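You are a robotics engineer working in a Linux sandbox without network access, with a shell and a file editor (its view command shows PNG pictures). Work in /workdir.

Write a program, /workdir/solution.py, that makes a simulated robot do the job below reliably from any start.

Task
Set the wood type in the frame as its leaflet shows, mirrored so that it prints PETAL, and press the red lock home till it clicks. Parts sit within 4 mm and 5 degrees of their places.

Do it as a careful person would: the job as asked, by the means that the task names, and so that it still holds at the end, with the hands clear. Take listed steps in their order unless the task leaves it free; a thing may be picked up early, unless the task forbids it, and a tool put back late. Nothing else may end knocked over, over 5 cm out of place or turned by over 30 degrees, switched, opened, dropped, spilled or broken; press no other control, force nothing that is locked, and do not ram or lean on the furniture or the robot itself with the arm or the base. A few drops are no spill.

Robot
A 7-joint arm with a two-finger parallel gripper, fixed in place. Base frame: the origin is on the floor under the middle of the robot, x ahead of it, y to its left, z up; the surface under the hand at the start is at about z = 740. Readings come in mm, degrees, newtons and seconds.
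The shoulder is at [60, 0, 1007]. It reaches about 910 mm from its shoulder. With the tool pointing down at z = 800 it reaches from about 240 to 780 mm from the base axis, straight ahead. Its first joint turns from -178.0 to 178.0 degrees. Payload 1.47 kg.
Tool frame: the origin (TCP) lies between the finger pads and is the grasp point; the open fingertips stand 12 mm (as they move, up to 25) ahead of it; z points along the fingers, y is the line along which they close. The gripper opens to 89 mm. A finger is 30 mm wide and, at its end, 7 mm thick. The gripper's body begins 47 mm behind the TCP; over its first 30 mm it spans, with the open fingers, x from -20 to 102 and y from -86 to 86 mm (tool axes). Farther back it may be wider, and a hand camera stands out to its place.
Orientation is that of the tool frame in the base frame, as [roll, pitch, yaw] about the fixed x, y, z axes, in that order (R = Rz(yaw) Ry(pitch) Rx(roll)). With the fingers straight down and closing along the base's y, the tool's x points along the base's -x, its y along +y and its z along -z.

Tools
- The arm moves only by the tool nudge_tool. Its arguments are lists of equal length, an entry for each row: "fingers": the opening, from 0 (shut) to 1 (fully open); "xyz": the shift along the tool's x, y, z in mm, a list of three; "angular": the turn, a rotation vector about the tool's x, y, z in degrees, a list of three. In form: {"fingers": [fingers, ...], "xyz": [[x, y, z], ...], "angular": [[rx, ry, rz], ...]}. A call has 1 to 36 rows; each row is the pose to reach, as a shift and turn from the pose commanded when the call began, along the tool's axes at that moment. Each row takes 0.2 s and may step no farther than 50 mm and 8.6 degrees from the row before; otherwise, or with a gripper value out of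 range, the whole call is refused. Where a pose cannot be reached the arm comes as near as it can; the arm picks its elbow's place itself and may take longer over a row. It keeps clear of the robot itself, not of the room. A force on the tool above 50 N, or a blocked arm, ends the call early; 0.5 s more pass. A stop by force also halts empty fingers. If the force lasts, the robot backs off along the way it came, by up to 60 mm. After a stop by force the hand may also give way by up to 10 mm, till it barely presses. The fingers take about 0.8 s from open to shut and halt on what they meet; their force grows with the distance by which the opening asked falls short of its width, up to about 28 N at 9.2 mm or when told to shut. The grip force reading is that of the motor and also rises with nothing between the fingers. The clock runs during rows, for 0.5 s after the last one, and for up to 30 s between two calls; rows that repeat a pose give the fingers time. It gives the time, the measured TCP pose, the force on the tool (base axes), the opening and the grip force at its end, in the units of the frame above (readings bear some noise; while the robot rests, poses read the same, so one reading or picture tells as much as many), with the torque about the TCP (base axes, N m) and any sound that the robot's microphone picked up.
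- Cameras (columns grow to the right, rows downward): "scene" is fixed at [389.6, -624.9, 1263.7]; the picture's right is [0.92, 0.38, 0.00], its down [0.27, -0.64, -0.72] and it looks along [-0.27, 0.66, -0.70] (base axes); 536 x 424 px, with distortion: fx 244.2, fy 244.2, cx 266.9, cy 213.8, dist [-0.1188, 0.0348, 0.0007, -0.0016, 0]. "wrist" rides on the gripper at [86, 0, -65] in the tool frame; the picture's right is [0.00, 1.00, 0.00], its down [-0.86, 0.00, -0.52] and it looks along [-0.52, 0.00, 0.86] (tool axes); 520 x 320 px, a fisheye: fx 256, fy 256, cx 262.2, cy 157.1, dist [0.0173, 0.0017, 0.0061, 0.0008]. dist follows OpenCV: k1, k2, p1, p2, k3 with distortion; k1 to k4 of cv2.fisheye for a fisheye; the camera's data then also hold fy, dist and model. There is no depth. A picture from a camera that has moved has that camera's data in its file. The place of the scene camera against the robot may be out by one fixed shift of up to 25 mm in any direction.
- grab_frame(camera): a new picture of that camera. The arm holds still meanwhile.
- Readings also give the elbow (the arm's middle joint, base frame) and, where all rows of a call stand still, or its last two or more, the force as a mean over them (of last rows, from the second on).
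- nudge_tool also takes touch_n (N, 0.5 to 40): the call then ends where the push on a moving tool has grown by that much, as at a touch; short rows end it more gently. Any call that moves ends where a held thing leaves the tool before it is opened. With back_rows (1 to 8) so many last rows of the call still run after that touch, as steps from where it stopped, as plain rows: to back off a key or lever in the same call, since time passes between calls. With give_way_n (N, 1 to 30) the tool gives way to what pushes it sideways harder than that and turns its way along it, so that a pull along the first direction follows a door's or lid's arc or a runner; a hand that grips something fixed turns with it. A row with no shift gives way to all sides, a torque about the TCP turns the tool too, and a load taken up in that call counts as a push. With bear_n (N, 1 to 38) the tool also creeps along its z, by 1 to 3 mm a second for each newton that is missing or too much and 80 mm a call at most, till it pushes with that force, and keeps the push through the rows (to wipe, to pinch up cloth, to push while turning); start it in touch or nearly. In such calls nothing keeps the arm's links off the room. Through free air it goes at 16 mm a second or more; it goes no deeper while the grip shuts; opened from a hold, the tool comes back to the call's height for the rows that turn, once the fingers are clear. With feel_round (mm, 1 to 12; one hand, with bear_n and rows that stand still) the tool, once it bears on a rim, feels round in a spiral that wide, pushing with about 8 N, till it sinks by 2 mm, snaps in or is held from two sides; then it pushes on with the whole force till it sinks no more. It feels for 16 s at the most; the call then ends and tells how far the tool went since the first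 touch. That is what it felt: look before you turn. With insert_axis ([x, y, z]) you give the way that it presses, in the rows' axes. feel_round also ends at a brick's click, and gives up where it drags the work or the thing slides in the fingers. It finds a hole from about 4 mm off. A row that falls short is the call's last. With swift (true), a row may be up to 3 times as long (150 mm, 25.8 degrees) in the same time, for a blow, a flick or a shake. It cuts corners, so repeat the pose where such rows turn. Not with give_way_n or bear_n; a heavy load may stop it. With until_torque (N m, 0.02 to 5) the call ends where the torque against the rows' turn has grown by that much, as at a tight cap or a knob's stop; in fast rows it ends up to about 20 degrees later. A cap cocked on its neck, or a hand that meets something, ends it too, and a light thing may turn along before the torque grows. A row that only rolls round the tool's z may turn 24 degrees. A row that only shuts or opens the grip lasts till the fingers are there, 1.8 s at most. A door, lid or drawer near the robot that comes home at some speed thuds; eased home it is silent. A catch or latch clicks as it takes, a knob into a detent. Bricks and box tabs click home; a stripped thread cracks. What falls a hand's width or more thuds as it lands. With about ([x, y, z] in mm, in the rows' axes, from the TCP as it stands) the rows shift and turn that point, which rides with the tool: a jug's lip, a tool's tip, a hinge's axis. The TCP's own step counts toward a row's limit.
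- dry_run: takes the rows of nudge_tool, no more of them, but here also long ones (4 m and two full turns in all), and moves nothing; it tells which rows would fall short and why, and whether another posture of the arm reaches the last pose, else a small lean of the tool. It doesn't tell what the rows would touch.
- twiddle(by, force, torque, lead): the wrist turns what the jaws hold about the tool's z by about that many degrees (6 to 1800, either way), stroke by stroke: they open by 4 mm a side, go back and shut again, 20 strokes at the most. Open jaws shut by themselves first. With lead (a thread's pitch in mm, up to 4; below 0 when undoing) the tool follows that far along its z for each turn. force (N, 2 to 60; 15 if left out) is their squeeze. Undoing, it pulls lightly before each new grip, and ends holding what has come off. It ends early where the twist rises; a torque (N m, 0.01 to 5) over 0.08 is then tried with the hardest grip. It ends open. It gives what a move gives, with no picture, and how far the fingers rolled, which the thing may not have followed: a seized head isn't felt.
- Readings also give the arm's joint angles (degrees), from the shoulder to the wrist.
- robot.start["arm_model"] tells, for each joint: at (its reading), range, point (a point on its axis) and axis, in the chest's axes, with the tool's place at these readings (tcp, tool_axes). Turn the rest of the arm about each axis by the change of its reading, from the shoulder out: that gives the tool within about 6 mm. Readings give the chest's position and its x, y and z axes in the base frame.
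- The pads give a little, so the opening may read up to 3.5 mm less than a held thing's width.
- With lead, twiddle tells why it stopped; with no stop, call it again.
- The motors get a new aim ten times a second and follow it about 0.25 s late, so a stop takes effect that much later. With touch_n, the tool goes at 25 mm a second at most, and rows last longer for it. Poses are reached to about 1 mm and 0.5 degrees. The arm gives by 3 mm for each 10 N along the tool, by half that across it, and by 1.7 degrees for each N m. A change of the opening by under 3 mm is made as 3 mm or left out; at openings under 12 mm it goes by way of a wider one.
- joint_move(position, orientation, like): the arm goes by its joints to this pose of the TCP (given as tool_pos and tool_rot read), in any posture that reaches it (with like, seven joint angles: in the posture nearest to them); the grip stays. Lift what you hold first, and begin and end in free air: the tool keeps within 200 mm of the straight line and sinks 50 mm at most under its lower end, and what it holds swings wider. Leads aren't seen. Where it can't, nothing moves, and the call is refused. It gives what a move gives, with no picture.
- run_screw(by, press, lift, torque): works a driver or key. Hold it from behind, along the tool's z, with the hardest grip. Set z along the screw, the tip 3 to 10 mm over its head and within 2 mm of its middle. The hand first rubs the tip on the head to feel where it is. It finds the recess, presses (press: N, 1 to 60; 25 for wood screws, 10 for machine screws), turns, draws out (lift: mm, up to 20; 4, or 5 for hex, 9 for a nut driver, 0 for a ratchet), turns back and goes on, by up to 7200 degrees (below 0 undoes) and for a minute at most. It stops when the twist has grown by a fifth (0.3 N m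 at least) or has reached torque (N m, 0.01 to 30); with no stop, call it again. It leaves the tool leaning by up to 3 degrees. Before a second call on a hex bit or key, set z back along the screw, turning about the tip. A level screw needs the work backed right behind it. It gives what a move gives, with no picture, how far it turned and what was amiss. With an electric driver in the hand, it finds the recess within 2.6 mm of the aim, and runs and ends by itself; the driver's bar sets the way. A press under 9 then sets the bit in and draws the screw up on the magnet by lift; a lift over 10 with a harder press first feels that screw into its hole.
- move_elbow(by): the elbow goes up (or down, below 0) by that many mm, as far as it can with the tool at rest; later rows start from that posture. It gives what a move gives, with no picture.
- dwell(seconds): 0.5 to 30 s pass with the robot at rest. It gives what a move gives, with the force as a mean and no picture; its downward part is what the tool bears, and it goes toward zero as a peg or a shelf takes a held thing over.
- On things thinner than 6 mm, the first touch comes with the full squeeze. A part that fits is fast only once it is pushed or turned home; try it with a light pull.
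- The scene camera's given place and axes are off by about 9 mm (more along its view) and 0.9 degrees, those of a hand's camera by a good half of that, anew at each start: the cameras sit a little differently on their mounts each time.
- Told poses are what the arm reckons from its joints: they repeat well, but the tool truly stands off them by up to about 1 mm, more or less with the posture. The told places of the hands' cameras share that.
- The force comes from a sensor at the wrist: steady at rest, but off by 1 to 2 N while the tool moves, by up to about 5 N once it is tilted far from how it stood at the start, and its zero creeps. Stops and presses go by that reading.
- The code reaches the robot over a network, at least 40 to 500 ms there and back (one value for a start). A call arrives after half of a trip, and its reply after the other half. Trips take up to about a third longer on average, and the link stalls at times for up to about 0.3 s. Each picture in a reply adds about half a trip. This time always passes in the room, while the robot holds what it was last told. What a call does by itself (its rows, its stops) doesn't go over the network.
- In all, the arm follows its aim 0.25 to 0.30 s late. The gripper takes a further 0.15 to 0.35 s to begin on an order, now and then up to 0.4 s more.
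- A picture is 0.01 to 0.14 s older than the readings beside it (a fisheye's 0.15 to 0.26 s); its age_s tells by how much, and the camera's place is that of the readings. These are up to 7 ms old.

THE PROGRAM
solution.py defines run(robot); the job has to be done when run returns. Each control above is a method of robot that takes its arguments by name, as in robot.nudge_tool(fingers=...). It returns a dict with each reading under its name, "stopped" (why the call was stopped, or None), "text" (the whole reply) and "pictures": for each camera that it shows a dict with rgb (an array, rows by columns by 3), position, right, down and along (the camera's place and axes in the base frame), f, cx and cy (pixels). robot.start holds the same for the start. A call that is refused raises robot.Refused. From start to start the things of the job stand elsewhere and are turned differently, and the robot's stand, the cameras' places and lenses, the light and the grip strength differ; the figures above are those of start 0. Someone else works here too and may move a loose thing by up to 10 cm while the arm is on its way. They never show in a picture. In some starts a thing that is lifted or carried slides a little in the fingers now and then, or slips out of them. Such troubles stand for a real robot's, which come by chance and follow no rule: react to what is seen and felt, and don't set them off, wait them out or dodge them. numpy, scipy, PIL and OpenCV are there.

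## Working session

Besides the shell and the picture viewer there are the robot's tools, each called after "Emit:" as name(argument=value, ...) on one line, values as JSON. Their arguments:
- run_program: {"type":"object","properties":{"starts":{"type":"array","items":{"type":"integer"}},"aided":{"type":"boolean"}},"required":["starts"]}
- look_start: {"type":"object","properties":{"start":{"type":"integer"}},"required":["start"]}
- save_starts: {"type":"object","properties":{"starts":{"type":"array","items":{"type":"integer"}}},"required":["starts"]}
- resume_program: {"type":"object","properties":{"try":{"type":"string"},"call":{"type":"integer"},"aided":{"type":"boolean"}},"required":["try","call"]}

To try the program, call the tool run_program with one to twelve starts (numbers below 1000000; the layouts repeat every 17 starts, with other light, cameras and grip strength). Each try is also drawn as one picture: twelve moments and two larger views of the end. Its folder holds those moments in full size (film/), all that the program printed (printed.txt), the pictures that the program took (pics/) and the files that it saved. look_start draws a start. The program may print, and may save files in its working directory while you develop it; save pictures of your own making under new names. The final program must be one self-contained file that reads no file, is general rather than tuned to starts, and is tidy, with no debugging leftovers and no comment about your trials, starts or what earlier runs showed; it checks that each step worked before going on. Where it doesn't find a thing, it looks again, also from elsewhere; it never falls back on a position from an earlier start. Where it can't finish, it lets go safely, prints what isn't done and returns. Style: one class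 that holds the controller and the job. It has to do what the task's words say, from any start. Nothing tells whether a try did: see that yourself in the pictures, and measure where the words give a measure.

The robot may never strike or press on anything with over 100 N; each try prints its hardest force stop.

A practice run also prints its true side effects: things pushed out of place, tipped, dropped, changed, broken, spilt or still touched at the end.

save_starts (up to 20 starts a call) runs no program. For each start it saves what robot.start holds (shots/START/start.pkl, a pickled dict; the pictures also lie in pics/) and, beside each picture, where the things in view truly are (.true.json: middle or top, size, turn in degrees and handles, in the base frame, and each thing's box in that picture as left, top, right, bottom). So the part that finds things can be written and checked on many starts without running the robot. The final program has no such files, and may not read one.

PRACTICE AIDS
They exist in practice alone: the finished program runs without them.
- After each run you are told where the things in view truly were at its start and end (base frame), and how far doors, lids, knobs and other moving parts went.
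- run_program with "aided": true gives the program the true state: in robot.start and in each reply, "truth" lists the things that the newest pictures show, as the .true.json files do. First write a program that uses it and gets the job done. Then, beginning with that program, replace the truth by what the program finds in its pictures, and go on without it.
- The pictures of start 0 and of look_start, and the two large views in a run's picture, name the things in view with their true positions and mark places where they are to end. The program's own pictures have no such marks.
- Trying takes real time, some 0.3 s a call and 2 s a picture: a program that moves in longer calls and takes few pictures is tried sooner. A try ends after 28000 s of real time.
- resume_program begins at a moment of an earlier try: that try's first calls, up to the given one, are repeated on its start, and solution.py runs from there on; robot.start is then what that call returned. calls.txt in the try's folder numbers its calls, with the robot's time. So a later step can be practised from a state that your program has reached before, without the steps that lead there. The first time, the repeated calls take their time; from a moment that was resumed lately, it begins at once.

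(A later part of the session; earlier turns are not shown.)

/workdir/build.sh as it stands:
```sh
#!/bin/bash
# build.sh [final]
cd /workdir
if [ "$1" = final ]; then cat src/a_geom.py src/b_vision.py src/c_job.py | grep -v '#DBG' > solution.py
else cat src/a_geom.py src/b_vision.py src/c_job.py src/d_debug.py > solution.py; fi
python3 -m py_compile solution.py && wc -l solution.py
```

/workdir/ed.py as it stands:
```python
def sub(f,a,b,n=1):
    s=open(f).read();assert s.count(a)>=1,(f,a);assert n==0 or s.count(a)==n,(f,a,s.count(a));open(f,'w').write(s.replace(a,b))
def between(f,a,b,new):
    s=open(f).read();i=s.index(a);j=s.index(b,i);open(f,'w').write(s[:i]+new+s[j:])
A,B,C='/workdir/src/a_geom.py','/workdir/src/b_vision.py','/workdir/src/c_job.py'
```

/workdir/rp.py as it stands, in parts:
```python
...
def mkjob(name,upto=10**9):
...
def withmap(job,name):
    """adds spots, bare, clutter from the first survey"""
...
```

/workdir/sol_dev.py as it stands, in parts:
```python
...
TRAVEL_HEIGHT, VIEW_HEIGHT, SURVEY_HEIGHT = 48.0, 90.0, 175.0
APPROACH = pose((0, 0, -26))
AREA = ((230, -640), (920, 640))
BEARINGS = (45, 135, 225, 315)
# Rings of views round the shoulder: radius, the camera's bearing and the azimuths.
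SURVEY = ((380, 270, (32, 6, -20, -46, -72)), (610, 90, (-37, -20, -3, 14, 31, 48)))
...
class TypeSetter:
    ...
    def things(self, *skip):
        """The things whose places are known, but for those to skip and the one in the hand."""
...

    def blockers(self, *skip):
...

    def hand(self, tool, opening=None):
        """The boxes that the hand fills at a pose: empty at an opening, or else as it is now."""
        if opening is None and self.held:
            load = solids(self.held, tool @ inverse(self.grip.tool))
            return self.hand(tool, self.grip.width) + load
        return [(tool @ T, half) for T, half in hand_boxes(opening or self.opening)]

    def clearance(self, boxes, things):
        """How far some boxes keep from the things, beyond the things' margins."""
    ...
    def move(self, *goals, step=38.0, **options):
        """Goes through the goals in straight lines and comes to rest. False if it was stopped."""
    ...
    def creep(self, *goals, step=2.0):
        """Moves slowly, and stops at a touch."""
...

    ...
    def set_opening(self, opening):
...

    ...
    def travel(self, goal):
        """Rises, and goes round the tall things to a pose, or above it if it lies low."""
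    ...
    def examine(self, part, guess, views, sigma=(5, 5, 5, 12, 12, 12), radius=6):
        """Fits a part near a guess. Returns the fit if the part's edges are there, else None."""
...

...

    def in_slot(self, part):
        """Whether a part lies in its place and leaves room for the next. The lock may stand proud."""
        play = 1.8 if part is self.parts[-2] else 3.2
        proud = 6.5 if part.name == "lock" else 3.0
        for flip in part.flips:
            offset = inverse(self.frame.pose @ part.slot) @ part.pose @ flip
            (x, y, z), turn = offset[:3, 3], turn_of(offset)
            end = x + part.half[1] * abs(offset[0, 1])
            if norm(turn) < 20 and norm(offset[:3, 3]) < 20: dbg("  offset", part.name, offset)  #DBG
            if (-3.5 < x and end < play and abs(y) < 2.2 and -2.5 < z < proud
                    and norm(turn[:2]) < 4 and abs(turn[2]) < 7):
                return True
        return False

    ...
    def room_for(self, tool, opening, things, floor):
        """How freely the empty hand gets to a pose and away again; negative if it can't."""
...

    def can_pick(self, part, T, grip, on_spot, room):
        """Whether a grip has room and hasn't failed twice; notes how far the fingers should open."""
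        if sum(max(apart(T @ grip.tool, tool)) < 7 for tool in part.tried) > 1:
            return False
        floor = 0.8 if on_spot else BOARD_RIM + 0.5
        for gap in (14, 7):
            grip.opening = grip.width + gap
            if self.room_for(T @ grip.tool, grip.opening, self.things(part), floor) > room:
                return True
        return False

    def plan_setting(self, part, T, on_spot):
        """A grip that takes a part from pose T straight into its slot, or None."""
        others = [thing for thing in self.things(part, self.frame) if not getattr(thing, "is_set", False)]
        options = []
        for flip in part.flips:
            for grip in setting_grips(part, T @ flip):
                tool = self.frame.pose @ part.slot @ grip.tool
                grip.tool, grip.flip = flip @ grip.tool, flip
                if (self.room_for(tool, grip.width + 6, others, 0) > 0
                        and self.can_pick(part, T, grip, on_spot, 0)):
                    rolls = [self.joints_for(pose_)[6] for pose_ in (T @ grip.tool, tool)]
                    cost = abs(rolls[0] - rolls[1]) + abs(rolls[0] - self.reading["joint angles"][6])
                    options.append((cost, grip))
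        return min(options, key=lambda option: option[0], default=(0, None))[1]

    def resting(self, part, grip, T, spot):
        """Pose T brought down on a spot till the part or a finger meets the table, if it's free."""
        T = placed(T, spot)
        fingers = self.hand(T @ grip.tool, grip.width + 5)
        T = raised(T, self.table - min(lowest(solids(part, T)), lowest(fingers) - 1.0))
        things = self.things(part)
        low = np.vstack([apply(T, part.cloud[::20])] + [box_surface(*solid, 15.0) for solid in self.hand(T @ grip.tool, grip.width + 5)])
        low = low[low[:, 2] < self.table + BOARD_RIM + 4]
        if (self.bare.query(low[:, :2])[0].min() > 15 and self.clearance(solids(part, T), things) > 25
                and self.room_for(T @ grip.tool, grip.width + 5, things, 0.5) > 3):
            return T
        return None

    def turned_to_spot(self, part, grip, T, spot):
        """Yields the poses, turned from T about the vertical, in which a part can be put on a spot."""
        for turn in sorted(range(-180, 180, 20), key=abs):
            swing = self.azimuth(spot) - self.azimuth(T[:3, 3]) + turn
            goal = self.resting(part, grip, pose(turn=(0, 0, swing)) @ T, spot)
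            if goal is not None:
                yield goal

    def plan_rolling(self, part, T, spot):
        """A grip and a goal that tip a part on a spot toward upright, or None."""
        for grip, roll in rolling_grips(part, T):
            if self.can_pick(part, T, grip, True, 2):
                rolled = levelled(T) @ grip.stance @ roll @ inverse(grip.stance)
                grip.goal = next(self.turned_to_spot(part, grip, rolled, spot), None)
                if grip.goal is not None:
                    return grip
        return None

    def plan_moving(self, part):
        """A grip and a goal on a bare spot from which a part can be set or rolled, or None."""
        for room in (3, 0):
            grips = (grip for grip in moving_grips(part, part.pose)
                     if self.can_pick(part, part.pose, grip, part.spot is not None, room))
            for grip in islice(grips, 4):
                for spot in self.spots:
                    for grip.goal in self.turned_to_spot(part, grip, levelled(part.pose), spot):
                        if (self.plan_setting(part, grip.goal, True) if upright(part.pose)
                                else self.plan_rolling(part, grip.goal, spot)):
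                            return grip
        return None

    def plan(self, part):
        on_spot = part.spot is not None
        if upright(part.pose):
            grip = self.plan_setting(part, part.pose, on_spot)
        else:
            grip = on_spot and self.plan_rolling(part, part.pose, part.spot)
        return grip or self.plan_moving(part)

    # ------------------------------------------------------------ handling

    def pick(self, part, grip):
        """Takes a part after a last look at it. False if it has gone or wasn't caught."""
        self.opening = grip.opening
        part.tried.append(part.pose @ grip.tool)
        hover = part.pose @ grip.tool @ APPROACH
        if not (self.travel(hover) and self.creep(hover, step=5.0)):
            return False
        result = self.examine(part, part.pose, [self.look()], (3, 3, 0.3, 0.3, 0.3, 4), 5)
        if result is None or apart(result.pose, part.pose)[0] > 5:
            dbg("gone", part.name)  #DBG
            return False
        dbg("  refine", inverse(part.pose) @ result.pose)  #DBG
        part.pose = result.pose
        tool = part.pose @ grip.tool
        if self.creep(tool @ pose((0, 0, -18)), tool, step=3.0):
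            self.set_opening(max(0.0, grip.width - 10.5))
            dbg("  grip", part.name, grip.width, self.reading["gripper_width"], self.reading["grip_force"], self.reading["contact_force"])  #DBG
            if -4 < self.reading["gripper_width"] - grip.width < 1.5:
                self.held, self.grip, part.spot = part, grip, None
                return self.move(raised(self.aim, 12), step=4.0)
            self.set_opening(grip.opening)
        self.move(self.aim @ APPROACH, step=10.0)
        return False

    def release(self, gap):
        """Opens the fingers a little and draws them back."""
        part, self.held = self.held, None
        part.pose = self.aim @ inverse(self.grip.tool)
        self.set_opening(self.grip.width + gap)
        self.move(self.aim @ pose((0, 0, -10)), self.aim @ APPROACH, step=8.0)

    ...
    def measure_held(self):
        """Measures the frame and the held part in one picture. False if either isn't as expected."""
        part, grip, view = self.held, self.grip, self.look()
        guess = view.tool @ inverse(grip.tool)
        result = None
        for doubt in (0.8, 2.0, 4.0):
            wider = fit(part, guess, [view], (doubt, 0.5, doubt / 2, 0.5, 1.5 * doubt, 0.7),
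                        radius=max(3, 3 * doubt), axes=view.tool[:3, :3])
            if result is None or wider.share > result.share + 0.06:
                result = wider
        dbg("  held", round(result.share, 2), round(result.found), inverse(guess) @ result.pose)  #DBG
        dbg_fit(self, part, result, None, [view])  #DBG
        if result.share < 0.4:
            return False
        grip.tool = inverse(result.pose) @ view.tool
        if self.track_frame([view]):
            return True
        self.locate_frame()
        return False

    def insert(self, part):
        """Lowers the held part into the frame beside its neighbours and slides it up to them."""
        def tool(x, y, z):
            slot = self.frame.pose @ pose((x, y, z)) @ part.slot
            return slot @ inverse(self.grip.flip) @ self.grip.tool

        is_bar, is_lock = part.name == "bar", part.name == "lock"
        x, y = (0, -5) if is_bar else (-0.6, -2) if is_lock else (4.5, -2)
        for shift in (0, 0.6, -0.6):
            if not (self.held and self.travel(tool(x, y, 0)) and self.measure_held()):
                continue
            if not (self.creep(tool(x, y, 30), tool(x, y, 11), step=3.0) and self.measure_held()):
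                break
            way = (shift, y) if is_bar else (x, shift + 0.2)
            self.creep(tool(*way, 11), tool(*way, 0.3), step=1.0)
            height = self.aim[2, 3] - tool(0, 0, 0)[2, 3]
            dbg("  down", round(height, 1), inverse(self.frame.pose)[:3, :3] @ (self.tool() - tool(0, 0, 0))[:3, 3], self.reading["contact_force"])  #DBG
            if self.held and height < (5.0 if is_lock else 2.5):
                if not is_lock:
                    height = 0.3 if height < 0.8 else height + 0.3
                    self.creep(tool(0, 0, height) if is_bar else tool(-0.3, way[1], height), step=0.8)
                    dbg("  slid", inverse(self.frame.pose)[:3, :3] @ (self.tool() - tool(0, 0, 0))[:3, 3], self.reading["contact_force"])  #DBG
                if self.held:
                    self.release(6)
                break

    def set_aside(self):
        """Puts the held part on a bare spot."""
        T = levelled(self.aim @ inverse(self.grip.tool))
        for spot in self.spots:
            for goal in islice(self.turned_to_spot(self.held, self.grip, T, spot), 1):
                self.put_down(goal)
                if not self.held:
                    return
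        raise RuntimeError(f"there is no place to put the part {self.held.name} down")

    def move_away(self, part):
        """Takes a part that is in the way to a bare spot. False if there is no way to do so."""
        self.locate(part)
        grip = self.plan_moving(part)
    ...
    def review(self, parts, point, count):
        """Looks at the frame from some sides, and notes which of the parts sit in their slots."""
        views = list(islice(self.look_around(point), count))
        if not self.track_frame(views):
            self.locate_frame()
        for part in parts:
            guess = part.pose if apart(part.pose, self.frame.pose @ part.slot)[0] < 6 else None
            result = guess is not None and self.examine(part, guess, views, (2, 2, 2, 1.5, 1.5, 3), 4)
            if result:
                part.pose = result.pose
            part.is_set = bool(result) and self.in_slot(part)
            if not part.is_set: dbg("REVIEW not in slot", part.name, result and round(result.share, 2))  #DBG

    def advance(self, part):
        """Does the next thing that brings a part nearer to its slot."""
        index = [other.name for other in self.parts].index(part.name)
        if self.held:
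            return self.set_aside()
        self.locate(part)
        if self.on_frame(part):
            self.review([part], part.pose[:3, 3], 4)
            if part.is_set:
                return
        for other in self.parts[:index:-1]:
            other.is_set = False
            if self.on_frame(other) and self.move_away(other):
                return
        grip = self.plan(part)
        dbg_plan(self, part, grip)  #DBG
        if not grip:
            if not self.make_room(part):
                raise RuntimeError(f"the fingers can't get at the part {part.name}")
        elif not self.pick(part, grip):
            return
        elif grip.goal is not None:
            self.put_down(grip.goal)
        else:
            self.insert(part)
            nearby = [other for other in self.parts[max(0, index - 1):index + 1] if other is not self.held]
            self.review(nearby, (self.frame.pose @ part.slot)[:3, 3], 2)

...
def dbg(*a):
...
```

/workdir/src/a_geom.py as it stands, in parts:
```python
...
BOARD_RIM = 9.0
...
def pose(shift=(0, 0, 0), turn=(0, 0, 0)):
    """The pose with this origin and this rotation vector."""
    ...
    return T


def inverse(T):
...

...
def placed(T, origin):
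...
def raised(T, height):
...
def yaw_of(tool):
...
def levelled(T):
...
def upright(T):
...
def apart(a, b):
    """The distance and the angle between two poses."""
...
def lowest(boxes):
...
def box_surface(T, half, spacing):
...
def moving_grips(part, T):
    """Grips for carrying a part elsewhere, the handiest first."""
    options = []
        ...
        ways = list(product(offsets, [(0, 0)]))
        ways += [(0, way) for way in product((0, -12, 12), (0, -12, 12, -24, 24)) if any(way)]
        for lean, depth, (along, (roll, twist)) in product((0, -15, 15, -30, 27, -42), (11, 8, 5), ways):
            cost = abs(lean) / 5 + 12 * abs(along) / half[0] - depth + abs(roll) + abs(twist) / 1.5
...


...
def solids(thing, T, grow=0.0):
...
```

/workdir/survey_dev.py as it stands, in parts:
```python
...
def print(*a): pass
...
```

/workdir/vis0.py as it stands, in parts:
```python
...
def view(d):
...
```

```bash
cd /workdir; python3 - <<'E'
from ed import *
sub(A,"        ways += [(0, way) for way in product((0, -12, 12), (0, -12, 12, -24, 24)) if any(way)]\n","        twists = (0,) if half[0] > 50 else (0, -12, 12, -24, 24)\n        ways += [(0, way) for way in product((0, -12, 12), twists) if any(way)]\n")
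sub(C,"return self.hand(tool, self.grip.width) + load","return self.hand(tool, self.grip.span) + load")
between(C,"    def can_pick(","    def plan_setting(",'''    def can_pick(self, part, T, grip, floor, room):
        """Whether a grip has room and hasn't failed twice; notes how far the fingers should open."""
        tool, others = T @ grip.tool, self.things(part)
        if sum(max(apart(tool, tried)) < 7 for tried in part.tried) > 1:
            return False
        for gap in (14, 7):
            grip.opening = grip.span + gap
            if self.room_for(tool, grip.opening, others, floor) > room:
                return self.clearance(self.hand(tool, grip.width), others) > -0.7
        return False

''')
sub(C,"    def plan_setting(self, part, T, on_spot):","    def plan_setting(self, part, T, floor):")
sub(C,"self.can_pick(part, T, grip, on_spot, 0)","self.can_pick(part, T, grip, floor, 0)")
between(C,"    def resting(","    def turned_to_spot(",'''    def resting(self, part, grip, T, spot):
        """Pose T brought down on a spot till the part or a finger meets the table, if it's free."""
        T, opening, others = placed(T, spot), grip.span + 5, self.things(part)
        fingers = lowest(self.hand(T @ grip.tool, opening)) - 1.0
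        T = raised(T, self.table - min(lowest(solids(part, T)), fingers))
        if (self.clearance(solids(part, T), others) < 25
                or self.room_for(T @ grip.tool, opening, others, 0.5) < 3):
            return None
        points = np.vstack([box_surface(*solid, 15.0)
                            for solid in solids(part, T) + self.hand(T @ grip.tool, opening)])
        low = points[points[:, 2] < self.table + BOARD_RIM + 4]
        return T if self.bare.query(low[:, :2])[0].min() > 15 else None

''')
sub(C,"if self.can_pick(part, T, grip, True, 2):","if self.can_pick(part, T, grip, BARE_FLOOR, 2):")
between(C,"    def plan_moving(","    # ------------------------------------------------------------ handling",'''    def plan_moving(self, part):
        """A grip and a goal on a bare spot from which a part can be set or rolled, or None."""
        candidates, level = moving_grips(part, part.pose), levelled(part.pose)
        bottom = lowest(solids(part, part.pose)) - self.table
        floor = RIM_FLOOR if part.spot is None else BARE_FLOOR
        for floor, room in ((floor, 3), (floor, 0), (bottom + 1.5, 0)):
            grips = (grip for grip in candidates if self.can_pick(part, part.pose, grip, floor, room))
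            for grip, spot in product(islice(grips, 0, 20, 4), self.spots):
                for grip.goal in self.turned_to_spot(part, grip, level, spot):
                    if (self.plan_setting(part, grip.goal, BARE_FLOOR) if upright(level)
                            else self.plan_rolling(part, grip.goal, spot)):
                        return grip
        return None

    def plan(self, part):
        if upright(part.pose):
            grip = self.plan_setting(part, part.pose, RIM_FLOOR if part.spot is None else BARE_FLOOR)
        else:
            grip = part.spot is not None and self.plan_rolling(part, part.pose, part.spot)
        return grip or self.plan_moving(part)

''')
sub(C,"            for grip, spot in product(islice(grips, 0, 20, 4), self.spots):\n                for grip.goal in self.turned_to_spot(part, grip, level, spot):\n                    if (self.plan_setting(part, grip.goal, BARE_FLOOR) if upright(level)\n                            else self.plan_rolling(part, grip.goal, spot)):\n                        return grip\n",
"            for grip in islice(grips, 0, 20, 4):\n                for spot in self.spots:\n                    for grip.goal in self.turned_to_spot(part, grip, level, spot):\n                        if (self.plan_setting(part, grip.goal, BARE_FLOOR) if upright(level)\n                                else self.plan_rolling(part, grip.goal, spot)):\n                            return grip\n")
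sub(C,"APPROACH = pose((0, 0, -26))\n","APPROACH = pose((0, 0, -26))\n# How low the fingers may go over bare table, and where a board's rim may be under them.\nBARE_FLOOR, RIM_FLOOR = 0.8, BOARD_RIM + 0.5\n")
sub(C,'if -4 < self.reading["gripper_width"] - grip.width < 1.5:','if grip.width - 4 < self.reading["gripper_width"] < grip.span + 1.5:')
sub(C,"self.set_opening(self.grip.width + gap)","self.set_opening(self.grip.span + gap)")
sub(C,'''                        radius=max(3, 3 * doubt), axes=view.tool[:3, :3])''','''                        self.blockers(), max(3, 3 * doubt), view.tool[:3, :3])''')
between(C,"    def insert(","    def set_aside(",'''    def insert(self, part):
        """Lowers the held part into the frame and brings it up to its neighbour.

        The bar and the blocks go down with room to spare, and then slide along the floor. The
        lock has no such room: it feels for the last block first, and goes down beside it.
        """
        def tool(x, y, z):
            slot = self.frame.pose @ pose((x, y, z)) @ part.slot
            return slot @ inverse(self.grip.flip) @ self.grip.tool

        def offset():
            return self.frame.pose[:3, :3].T @ (self.aim - tool(0, 0, 0))[:3, 3]

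        is_bar, is_lock = part.name == "bar", part.name == "lock"
        above = (0, -5) if is_bar else (2, -2) if is_lock else (4.5, -2)
        for shift in (0, 0.7, -0.7):
            if not (self.held and self.travel(tool(*above, 0)) and self.measure_held()):
                continue
            if not (self.creep(tool(*above, 30), tool(*above, 11), step=3.0) and self.measure_held()):
                break
            x, y = (shift, above[1]) if is_bar else (above[0], shift + 0.2)
            if is_lock:
                self.creep(tool(x, y, 11), tool(-2.8, y, 11), step=0.6)
                x = offset()[0] + 0.9
                dbg("  felt", offset(), self.reading["contact_force"])  #DBG
                self.move(tool(x, y, 11))
            self.creep(tool(x, y, 11), tool(x, y, 0.3), step=1.0)
            height = offset()[2]
            dbg("  down", round(height, 1), offset(), self.reading["contact_force"])  #DBG
            if self.held and height < (4.7 if is_lock else 2.7):
                if not is_lock:
                    height = 0.3 if height < 0.8 else height + 0.3
                    self.creep(tool(0, 0, height) if is_bar else tool(-0.3, y, height), step=0.8)
                    dbg("  slid", offset(), self.reading["contact_force"])  #DBG
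                if self.held:
                    self.release(6)
                break

''')
between(C,"        for part in parts:\n            guess = part.pose if","    def advance(",'''        for part in parts:
            slot = self.frame.pose @ part.slot
            guesses = [slot, part.pose] if apart(part.pose, slot)[0] < 6 else []
            sigma = (2, 2, 2, 1.5, 1.5, 3)
            if part.name == "bar":
                guesses, sigma = guesses[:1], (1, 1, 0.02, 0.02, 0.02, 1)
            results = [self.examine(part, guess, views, sigma, 4) for guess in guesses]
            best = max(filter(None, results), key=lambda result: result.evidence, default=None)
            part.is_set = bool(best) and self.in_slot(part, best.pose)
            if best:
                part.pose = best.pose
            if not part.is_set: dbg("REVIEW not in slot", part.name, best and round(best.share, 2))  #DBG
            elif part.name == "bar": dbg("  barshare", round(best.share, 2))  #DBG

''')
sub(C,"    def in_slot(self, part):\n        \"\"\"Whether a part lies in its place and leaves room for the next. The lock may stand proud.\"\"\"","    def in_slot(self, part, T):\n        \"\"\"Whether a part at pose T is in its place and leaves room. The lock may stand proud.\"\"\"")
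sub(C,"offset = inverse(self.frame.pose @ part.slot) @ part.pose @ flip","offset = inverse(self.frame.pose @ part.slot) @ T @ flip")
E
./build.sh; cat > t2.py <<'E'
from rp import *
def show(job,p):
    t=time.time();g=job.plan(p)
    if not g: print(p.name,'none',round(time.time()-t));return
    T=p.pose@g.tool;rel=inverse(p.pose@g.stance)@T
    print(p.name,'set' if g.goal is None else g.goal[:3,3].round(),'w',g.width,'span %.1f'%g.span,'yaw %.0f'%yaw_of(T),'tilt %.0f'%np.degrees(np.arccos(-T[2,2])),'y',rel[:3,1],'room %.1f'%job.room_for(T,g.opening,job.things(p),0),round(time.time()-t))
name='014_start43'
job=mkjob(name,270);withmap(job,name)
for p in job.parts: p.is_set=p.name in('bar','fern','L','A')
for p in job.parts[:4]: p.pose=job.frame.pose@p.slot
show(job,job.P['T'])
name='014_start42'
job=mkjob(name,46);withmap(job,name)
for p in job.parts: show(job,p)
for p in job.parts[:8]: p.pose=job.frame.pose@p.slot
for p in job.parts[7::-1]:
    g=job.plan_moving(p);print(p.name,g and g.goal[:3,3]);p.pose=g.goal if g else None
E
python3 t2.py
```

```text
1666 solution.py
T [615.  65. 752.] w 24.0 span 35.8 yaw -33 tilt 27 y [-0.41  0.91 -0.  ] room 15.7 12
bar set w 14.0 span 14.0 yaw 88 tilt 1 y [-0. -1.  0.] room 8.3 0
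fern set w 34.0 span 34.0 yaw -191 tilt 1 y [0. 1. 0.] room 12.3 0
L set w 34.0 span 34.0 yaw -105 tilt 3 y [-0.  1.  0.] room 13.5 0
A [480.  80. 752.] w 27.0 span 27.0 yaw -157 tilt 15 y [ 0.  1. -0.] room 37.9 0
T [480.  80. 752.] w 34.0 span 34.0 yaw -51 tilt 15 y [ 0.  1. -0.] room 50.0 0
E set w 34.0 span 34.0 yaw -225 tilt 2 y [-0.  1. -0.] room 42.0 0
P set w 34.0 span 34.0 yaw -5 tilt 1 y [-0.  1. -0.] room 20.3 0
tulip set w 34.0 span 34.0 yaw -85 tilt 0 y [-0.  1. -0.] room 7.4 0
lock [480.  80. 749.] w 22.0 span 22.0 yaw -189 tilt 16 y [-0.  1.  0.] room 45.1 0
tulip [480.    80.   751.65]
P [ 430.   -115.    751.65]
E [425.    55.   751.65]
T [ 460.   -175.    751.65]
A [440.   125.   751.65]
L [ 460.   -235.    751.65]
fern [405.   -55.   751.65]
bar [430. 230. 748.]
```

Emit:
run_program(starts=[60,44,45,46])

```text
start 60: the program ran to its end; ended at 940 s after 415 calls; force stops 0; side effects: none; picture: runs/016_start60/film.png
truly, at the start (base frame, mm): type frame middle [544.0, 14.0, 749.0], turned -75.0 degrees; fern ornament block middle [520.0, -245.0, 758.0], turned -90.0 degrees; letter l block middle [331.0, 216.0, 752.0], turned -7.0 degrees; letter a block middle [590.0, 357.0, 758.0], turned 83.0 degrees; letter t block middle [782.0, 257.0, 752.0], turned -147.0 degrees; letter e block middle [401.0, -70.0, 752.0], turned 152.0 degrees; letter p block middle [520.0, 275.0, 758.0], turned -90.0 degrees; tulip ornament block middle [571.0, 236.0, 758.0], turned 93.0 degrees; spacing bar middle [610.0, -245.0, 754.0], turned -90.0 degrees; red spring lock middle [611.0, -417.0, 749.0], turned 173.0 degrees; type lock board middle [565.0, -245.0, 744.0], turned -90.0 degrees
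truly, at the end (base frame, mm): type frame middle [544.0, 14.0, 749.0], turned -75.0 degrees; fern ornament block middle [517.0, 89.0, 762.0], turned -75.0 degrees; letter l block middle [524.0, 65.0, 762.0], turned -75.0 degrees; letter a block middle [529.0, 43.0, 762.0], turned -75.0 degrees; letter t block middle [535.0, 18.0, 762.0], turned -75.0 degrees; letter e block middle [542.0, -3.0, 762.0], turned -75.0 degrees; letter p block middle [547.0, -24.0, 762.0], turned -75.0 degrees; tulip ornament block middle [553.0, -47.0, 762.0], turned -75.0 degrees; spacing bar middle [561.0, 18.0, 758.0], turned -75.0 degrees; red spring lock middle [559.0, -70.0, 761.0], turned 105.0 degrees; type setting leaflet middle [822.0, -17.0, 873.0], turned -81.0 degrees; type lock board middle [565.0, -245.0, 744.0], turned -90.0 degrees; type block board middle [565.0, 275.0, 744.0], turned -90.0 degrees
The line is set and locked.

start 44: the program ran to its end; ended at 734 s after 337 calls; force stops 0; side effects: none; picture: runs/016_start44/film.png
truly, at the start (base frame, mm): type frame middle [670.0, 14.0, 749.0], turned -83.0 degrees; fern ornament block middle [616.0, -202.0, 758.0], turned -27.0 degrees; letter l block middle [541.0, -64.0, 752.0], turned -171.0 degrees; letter a block middle [678.0, 288.0, 758.0], turned 1.0 degrees; letter t block middle [592.0, 466.0, 752.0], turned 83.0 degrees; letter e block middle [457.0, -121.0, 752.0], turned -163.0 degrees; letter p block middle [646.0, 239.0, 758.0], turned 91.0 degrees; tulip ornament block middle [700.0, 237.0, 758.0], turned -88.0 degrees; spacing bar middle [710.0, -245.0, 754.0], turned -90.0 degrees; red spring lock middle [669.0, -337.0, 755.0], turned -101.0 degrees
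truly, at the end (base frame, mm): type frame middle [670.0, 15.0, 749.0], turned -83.0 degrees; fern ornament block middle [653.0, 92.0, 762.0], turned -83.0 degrees; letter l block middle [656.0, 68.0, 762.0], turned -83.0 degrees; letter a block middle [659.0, 45.0, 762.0], turned -83.0 degrees; letter t block middle [662.0, 20.0, 762.0], turned -83.0 degrees; letter e block middle [665.0, -2.0, 762.0], turned -83.0 degrees; letter p block middle [667.0, -23.0, 762.0], turned -83.0 degrees; tulip ornament block middle [671.0, -47.0, 762.0], turned -83.0 degrees; spacing bar middle [688.0, 17.0, 758.0], turned -83.0 degrees; red spring lock middle [673.0, -71.0, 761.0], turned -82.0 degrees; type block board middle [658.0, 270.0, 744.0], turned -88.0 degrees; type lock board middle [665.0, -245.0, 744.0], turned -90.0 degrees; type setting leaflet middle [917.0, 32.0, 873.0], turned -90.0 degrees
The line is set and locked.

start 45: the program ran to its end; ended at 749 s after 329 calls; force stops 0; side effects: none; picture: runs/016_start45/film.png
truly, at the start (base frame, mm): type frame middle [619.0, -32.0, 749.0], turned -77.0 degrees; fern ornament block middle [620.0, -295.0, 758.0], turned -90.0 degrees; letter l block middle [763.0, 65.0, 752.0], turned -64.0 degrees; letter a block middle [681.0, 289.0, 758.0], turned 65.0 degrees; letter t block middle [462.0, 350.0, 752.0], turned 57.0 degrees; letter e block middle [395.0, -116.0, 752.0], turned -22.0 degrees; letter p block middle [620.0, 225.0, 758.0], turned -90.0 degrees; tulip ornament block middle [671.0, 199.0, 758.0], turned 157.0 degrees; spacing bar middle [714.0, -312.0, 754.0], turned -109.0 degrees; red spring lock middle [660.0, -475.0, 749.0], turned -88.0 degrees; type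 lock board middle [665.0, -295.0, 744.0], turned -90.0 degrees
truly, at the end (base frame, mm): type frame middle [619.0, -32.0, 749.0], turned -77.0 degrees; fern ornament block middle [595.0, 44.0, 762.0], turned -77.0 degrees; letter l block middle [600.0, 20.0, 762.0], turned -77.0 degrees; letter a block middle [605.0, -2.0, 762.0], turned -77.0 degrees; letter t block middle [611.0, -27.0, 762.0], turned -77.0 degrees; letter e block middle [616.0, -49.0, 762.0], turned -77.0 degrees; letter p block middle [621.0, -69.0, 762.0], turned -77.0 degrees; tulip ornament block middle [626.0, -93.0, 762.0], turned -77.0 degrees; spacing bar middle [637.0, -28.0, 758.0], turned -77.0 degrees; red spring lock middle [631.0, -116.0, 761.0], turned -78.0 degrees; type block board middle [665.0, 225.0, 744.0], turned -90.0 degrees; type lock board middle [665.0, -295.0, 744.0], turned -90.0 degrees; type setting leaflet middle [907.0, -37.0, 873.0], turned -89.0 degrees
The line is set and locked.

start 46: the program ran to its end; ended at 962 s after 427 calls; force stops 0; side effects: none; picture: runs/016_start46/film.png
truly, at the start (base frame, mm): type frame middle [544.0, -14.0, 749.0], turned -177.0 degrees; fern ornament block middle [520.0, -245.0, 758.0], turned -90.0 degrees; letter l block middle [356.0, 226.0, 752.0], turned 56.0 degrees; letter a block middle [609.0, 301.0, 758.0], turned -146.0 degrees; letter t block middle [386.0, 411.0, 752.0], turned 129.0 degrees; letter e block middle [559.0, -186.0, 758.0], turned -26.0 degrees; letter p block middle [553.0, 262.0, 758.0], turned -177.0 degrees; tulip ornament block middle [605.0, 240.0, 758.0], turned -90.0 degrees; spacing bar middle [610.0, -245.0, 754.0], turned -90.0 degrees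; red spring lock middle [568.0, -335.0, 755.0], turned 0.0 degrees
truly, at the end (base frame, mm): type frame middle [544.0, -14.0, 749.0], turned -177.0 degrees; fern ornament block middle [622.0, -3.0, 762.0], turned -177.0 degrees; letter l block middle [598.0, -4.0, 762.0], turned -177.0 degrees; letter a block middle [575.0, -5.0, 762.0], turned -177.0 degrees; letter t block middle [550.0, -8.0, 762.0], turned -177.0 degrees; letter e block middle [527.0, -7.0, 762.0], turned -177.0 degrees; letter p block middle [506.0, -9.0, 762.0], turned -177.0 degrees; tulip ornament block middle [482.0, -10.0, 762.0], turned -177.0 degrees; spacing bar middle [545.0, -32.0, 758.0], turned -177.0 degrees; red spring lock middle [458.0, -11.0, 761.0], turned -177.0 degrees; type lock board middle [565.0, -245.0, 744.0], turned -90.0 degrees; type setting leaflet middle [830.0, 10.0, 873.0], turned -101.0 degrees; type block board middle [565.0, 275.0, 744.0], turned -90.0 degrees
The line is set and locked.
```

```bash
cd /workdir && python3 sm.py 016 | cut -c1-220 | head -120; wc -l src/*.py solution.py
```

```text
== 016_start44 The line is set and locked.
STOP@44:f/5.9 calib 0.85 
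50 bar:set dn0.3[-0. -5.  0.3] 
72 fern:set dn0.3[4.5 0. 0.3] 
94 L:set dn0.4[4.4 0.3 0.4] 
116 A:set dn0.3[4.5 0.2 0.3] 
138 T:set dn0.4[4.5 0.3 0.4] 
161 E:set dn0.4[4.6 0.3 0.4] E(1.7,0.5,0.4) 
183 P:set dn0.4[4.6 0.3 0.4] 
206 tulip:set dn0.4[4.5 0.3 0.4] 
244 lock:put STOP@252:left/1.1 LOST@252 lock [515.7 55.7 819.4] ['stopped 
260 lock:put 
280 lock:put lean25 
295 lock:set dn0.5[-1.7 0.2 0.5] press14 None press22 snap STOP@324:short/5.3 press2 None 
END 337 calls 734 s
== 016_start45 The line is set and locked.
STOP@44:f/6.0 calib 0.87 
50 bar:put lean12 gone@53 bar 
61 bar:set dn0.7[-0.1 -4.9 0.7] 
83 fern:set dn0.4[4.5 0.2 0.4] 
105 L:set dn0.5[4.5 0.4 0.5] 
127 A:set dn0.3[4.5 0.3 0.3] 
149 T:set dn0.4[4.5 0.3 0.4] 
171 E:set dn0.3[4.5 0.2 0.3] 
193 P:set dn0.3[4.5 0.2 0.3] 
215 tulip:set dn0.3[4.5 0.1 0.3] 
256 lock:put lean27 
276 lock:put lean25 
291 lock:set dn0.5[-1.8 0.2 0.5] lock(0.3,-0.2,1.7) STOP@314:f/1.8 press14 None press22 None press30 None press38 snap STOP@319:short/8.6 press2 None 
END 329 calls 749 s
== 016_start46 The line is set and locked.
STOP@44:f/7.8 calib 0.72 
50 bar:set dn0.4[-0.1 -5.  0.4] 
72 fern:set dn0.4[4.4 0.2 0.4] 
94 L:set dn0.3[4.5 0.2 0.3] 
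117 A:set dn0.4[4.4 0.1 0.4] 
142 T:set dn0.3[4.6 0.2 0.3] 
164 E:put 
179 E:set dn0.3[4.5 0.3 0.3] 
206 P:set dn0.3[4.5 0.2 0.3] 
228 tulip:set dn0.4[4.6 0.2 0.4] 
271 lock:put STOP@279:left/368.1 LOST@279 lock [ 576.8 -196.1 820.4] 
302 lock:put 
325 lock:put lean25 STOP@333:left/5.4 LOST@333 lock [364.1 99.8 827.5] ['stopped 
352 lock:put 
376 lock:put lean25 STOP@386:f/0.4 
392 lock:set STOP@405:f/1.3 dn0.9[-0.9 -0.5 0.9] STOP@414:f/1.9 press14 None press22 snap STOP@417:short/5.6 press2 None 
END 427 calls 962 s
== 016_start60 The line is set and locked.
STOP@44:f/5.9 calib 0.86 unseen:T@46 
73 bar:set dn0.3[-0.2 -4.9 0.3] 
95 fern:set STOP@106:f/0.4 dn0.3[4.8 0.5 0.3] 
117 L:set dn0.4[4.5 0.3 0.4] 
139 A:set dn0.4[4.5 0.1 0.4] 
164 T:put lean42 refine@167[-2.0 -0.4 -0.1 | 0.0 -0.0 -1.3] 
179 T:set dn0.3[4.4 0.2 0.3] 
204 E:set dn0.4[4.5 0.2 0.4] 
226 P:set dn0.4[4.4 0.3 0.4] 
248 tulip:set dn0.3[4.5 0.2 0.3] 
284 lock:put STOP@291:left/319.4 LOST@291 lock [584.2 196.6 851.4] ['stopped 
307 lock:put STOP@314:left/192.5 LOST@314 lock [556.9 330.3 823.6] ['stopped 
339 lock:put 
363 lock:put lean25 
378 lock:set dn0.5[-1.8 0.2 0.5] lock(0.2,-0.5,1.6) press14 None press22 None press30 snap STOP@405:short/6.3 press2 None 
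END 415 calls 940 s
   402 src/a_geom.py
   338 src/b_vision.py
   879 src/c_job.py
    47 src/d_debug.py
  1666 solution.py
  3332 total
```

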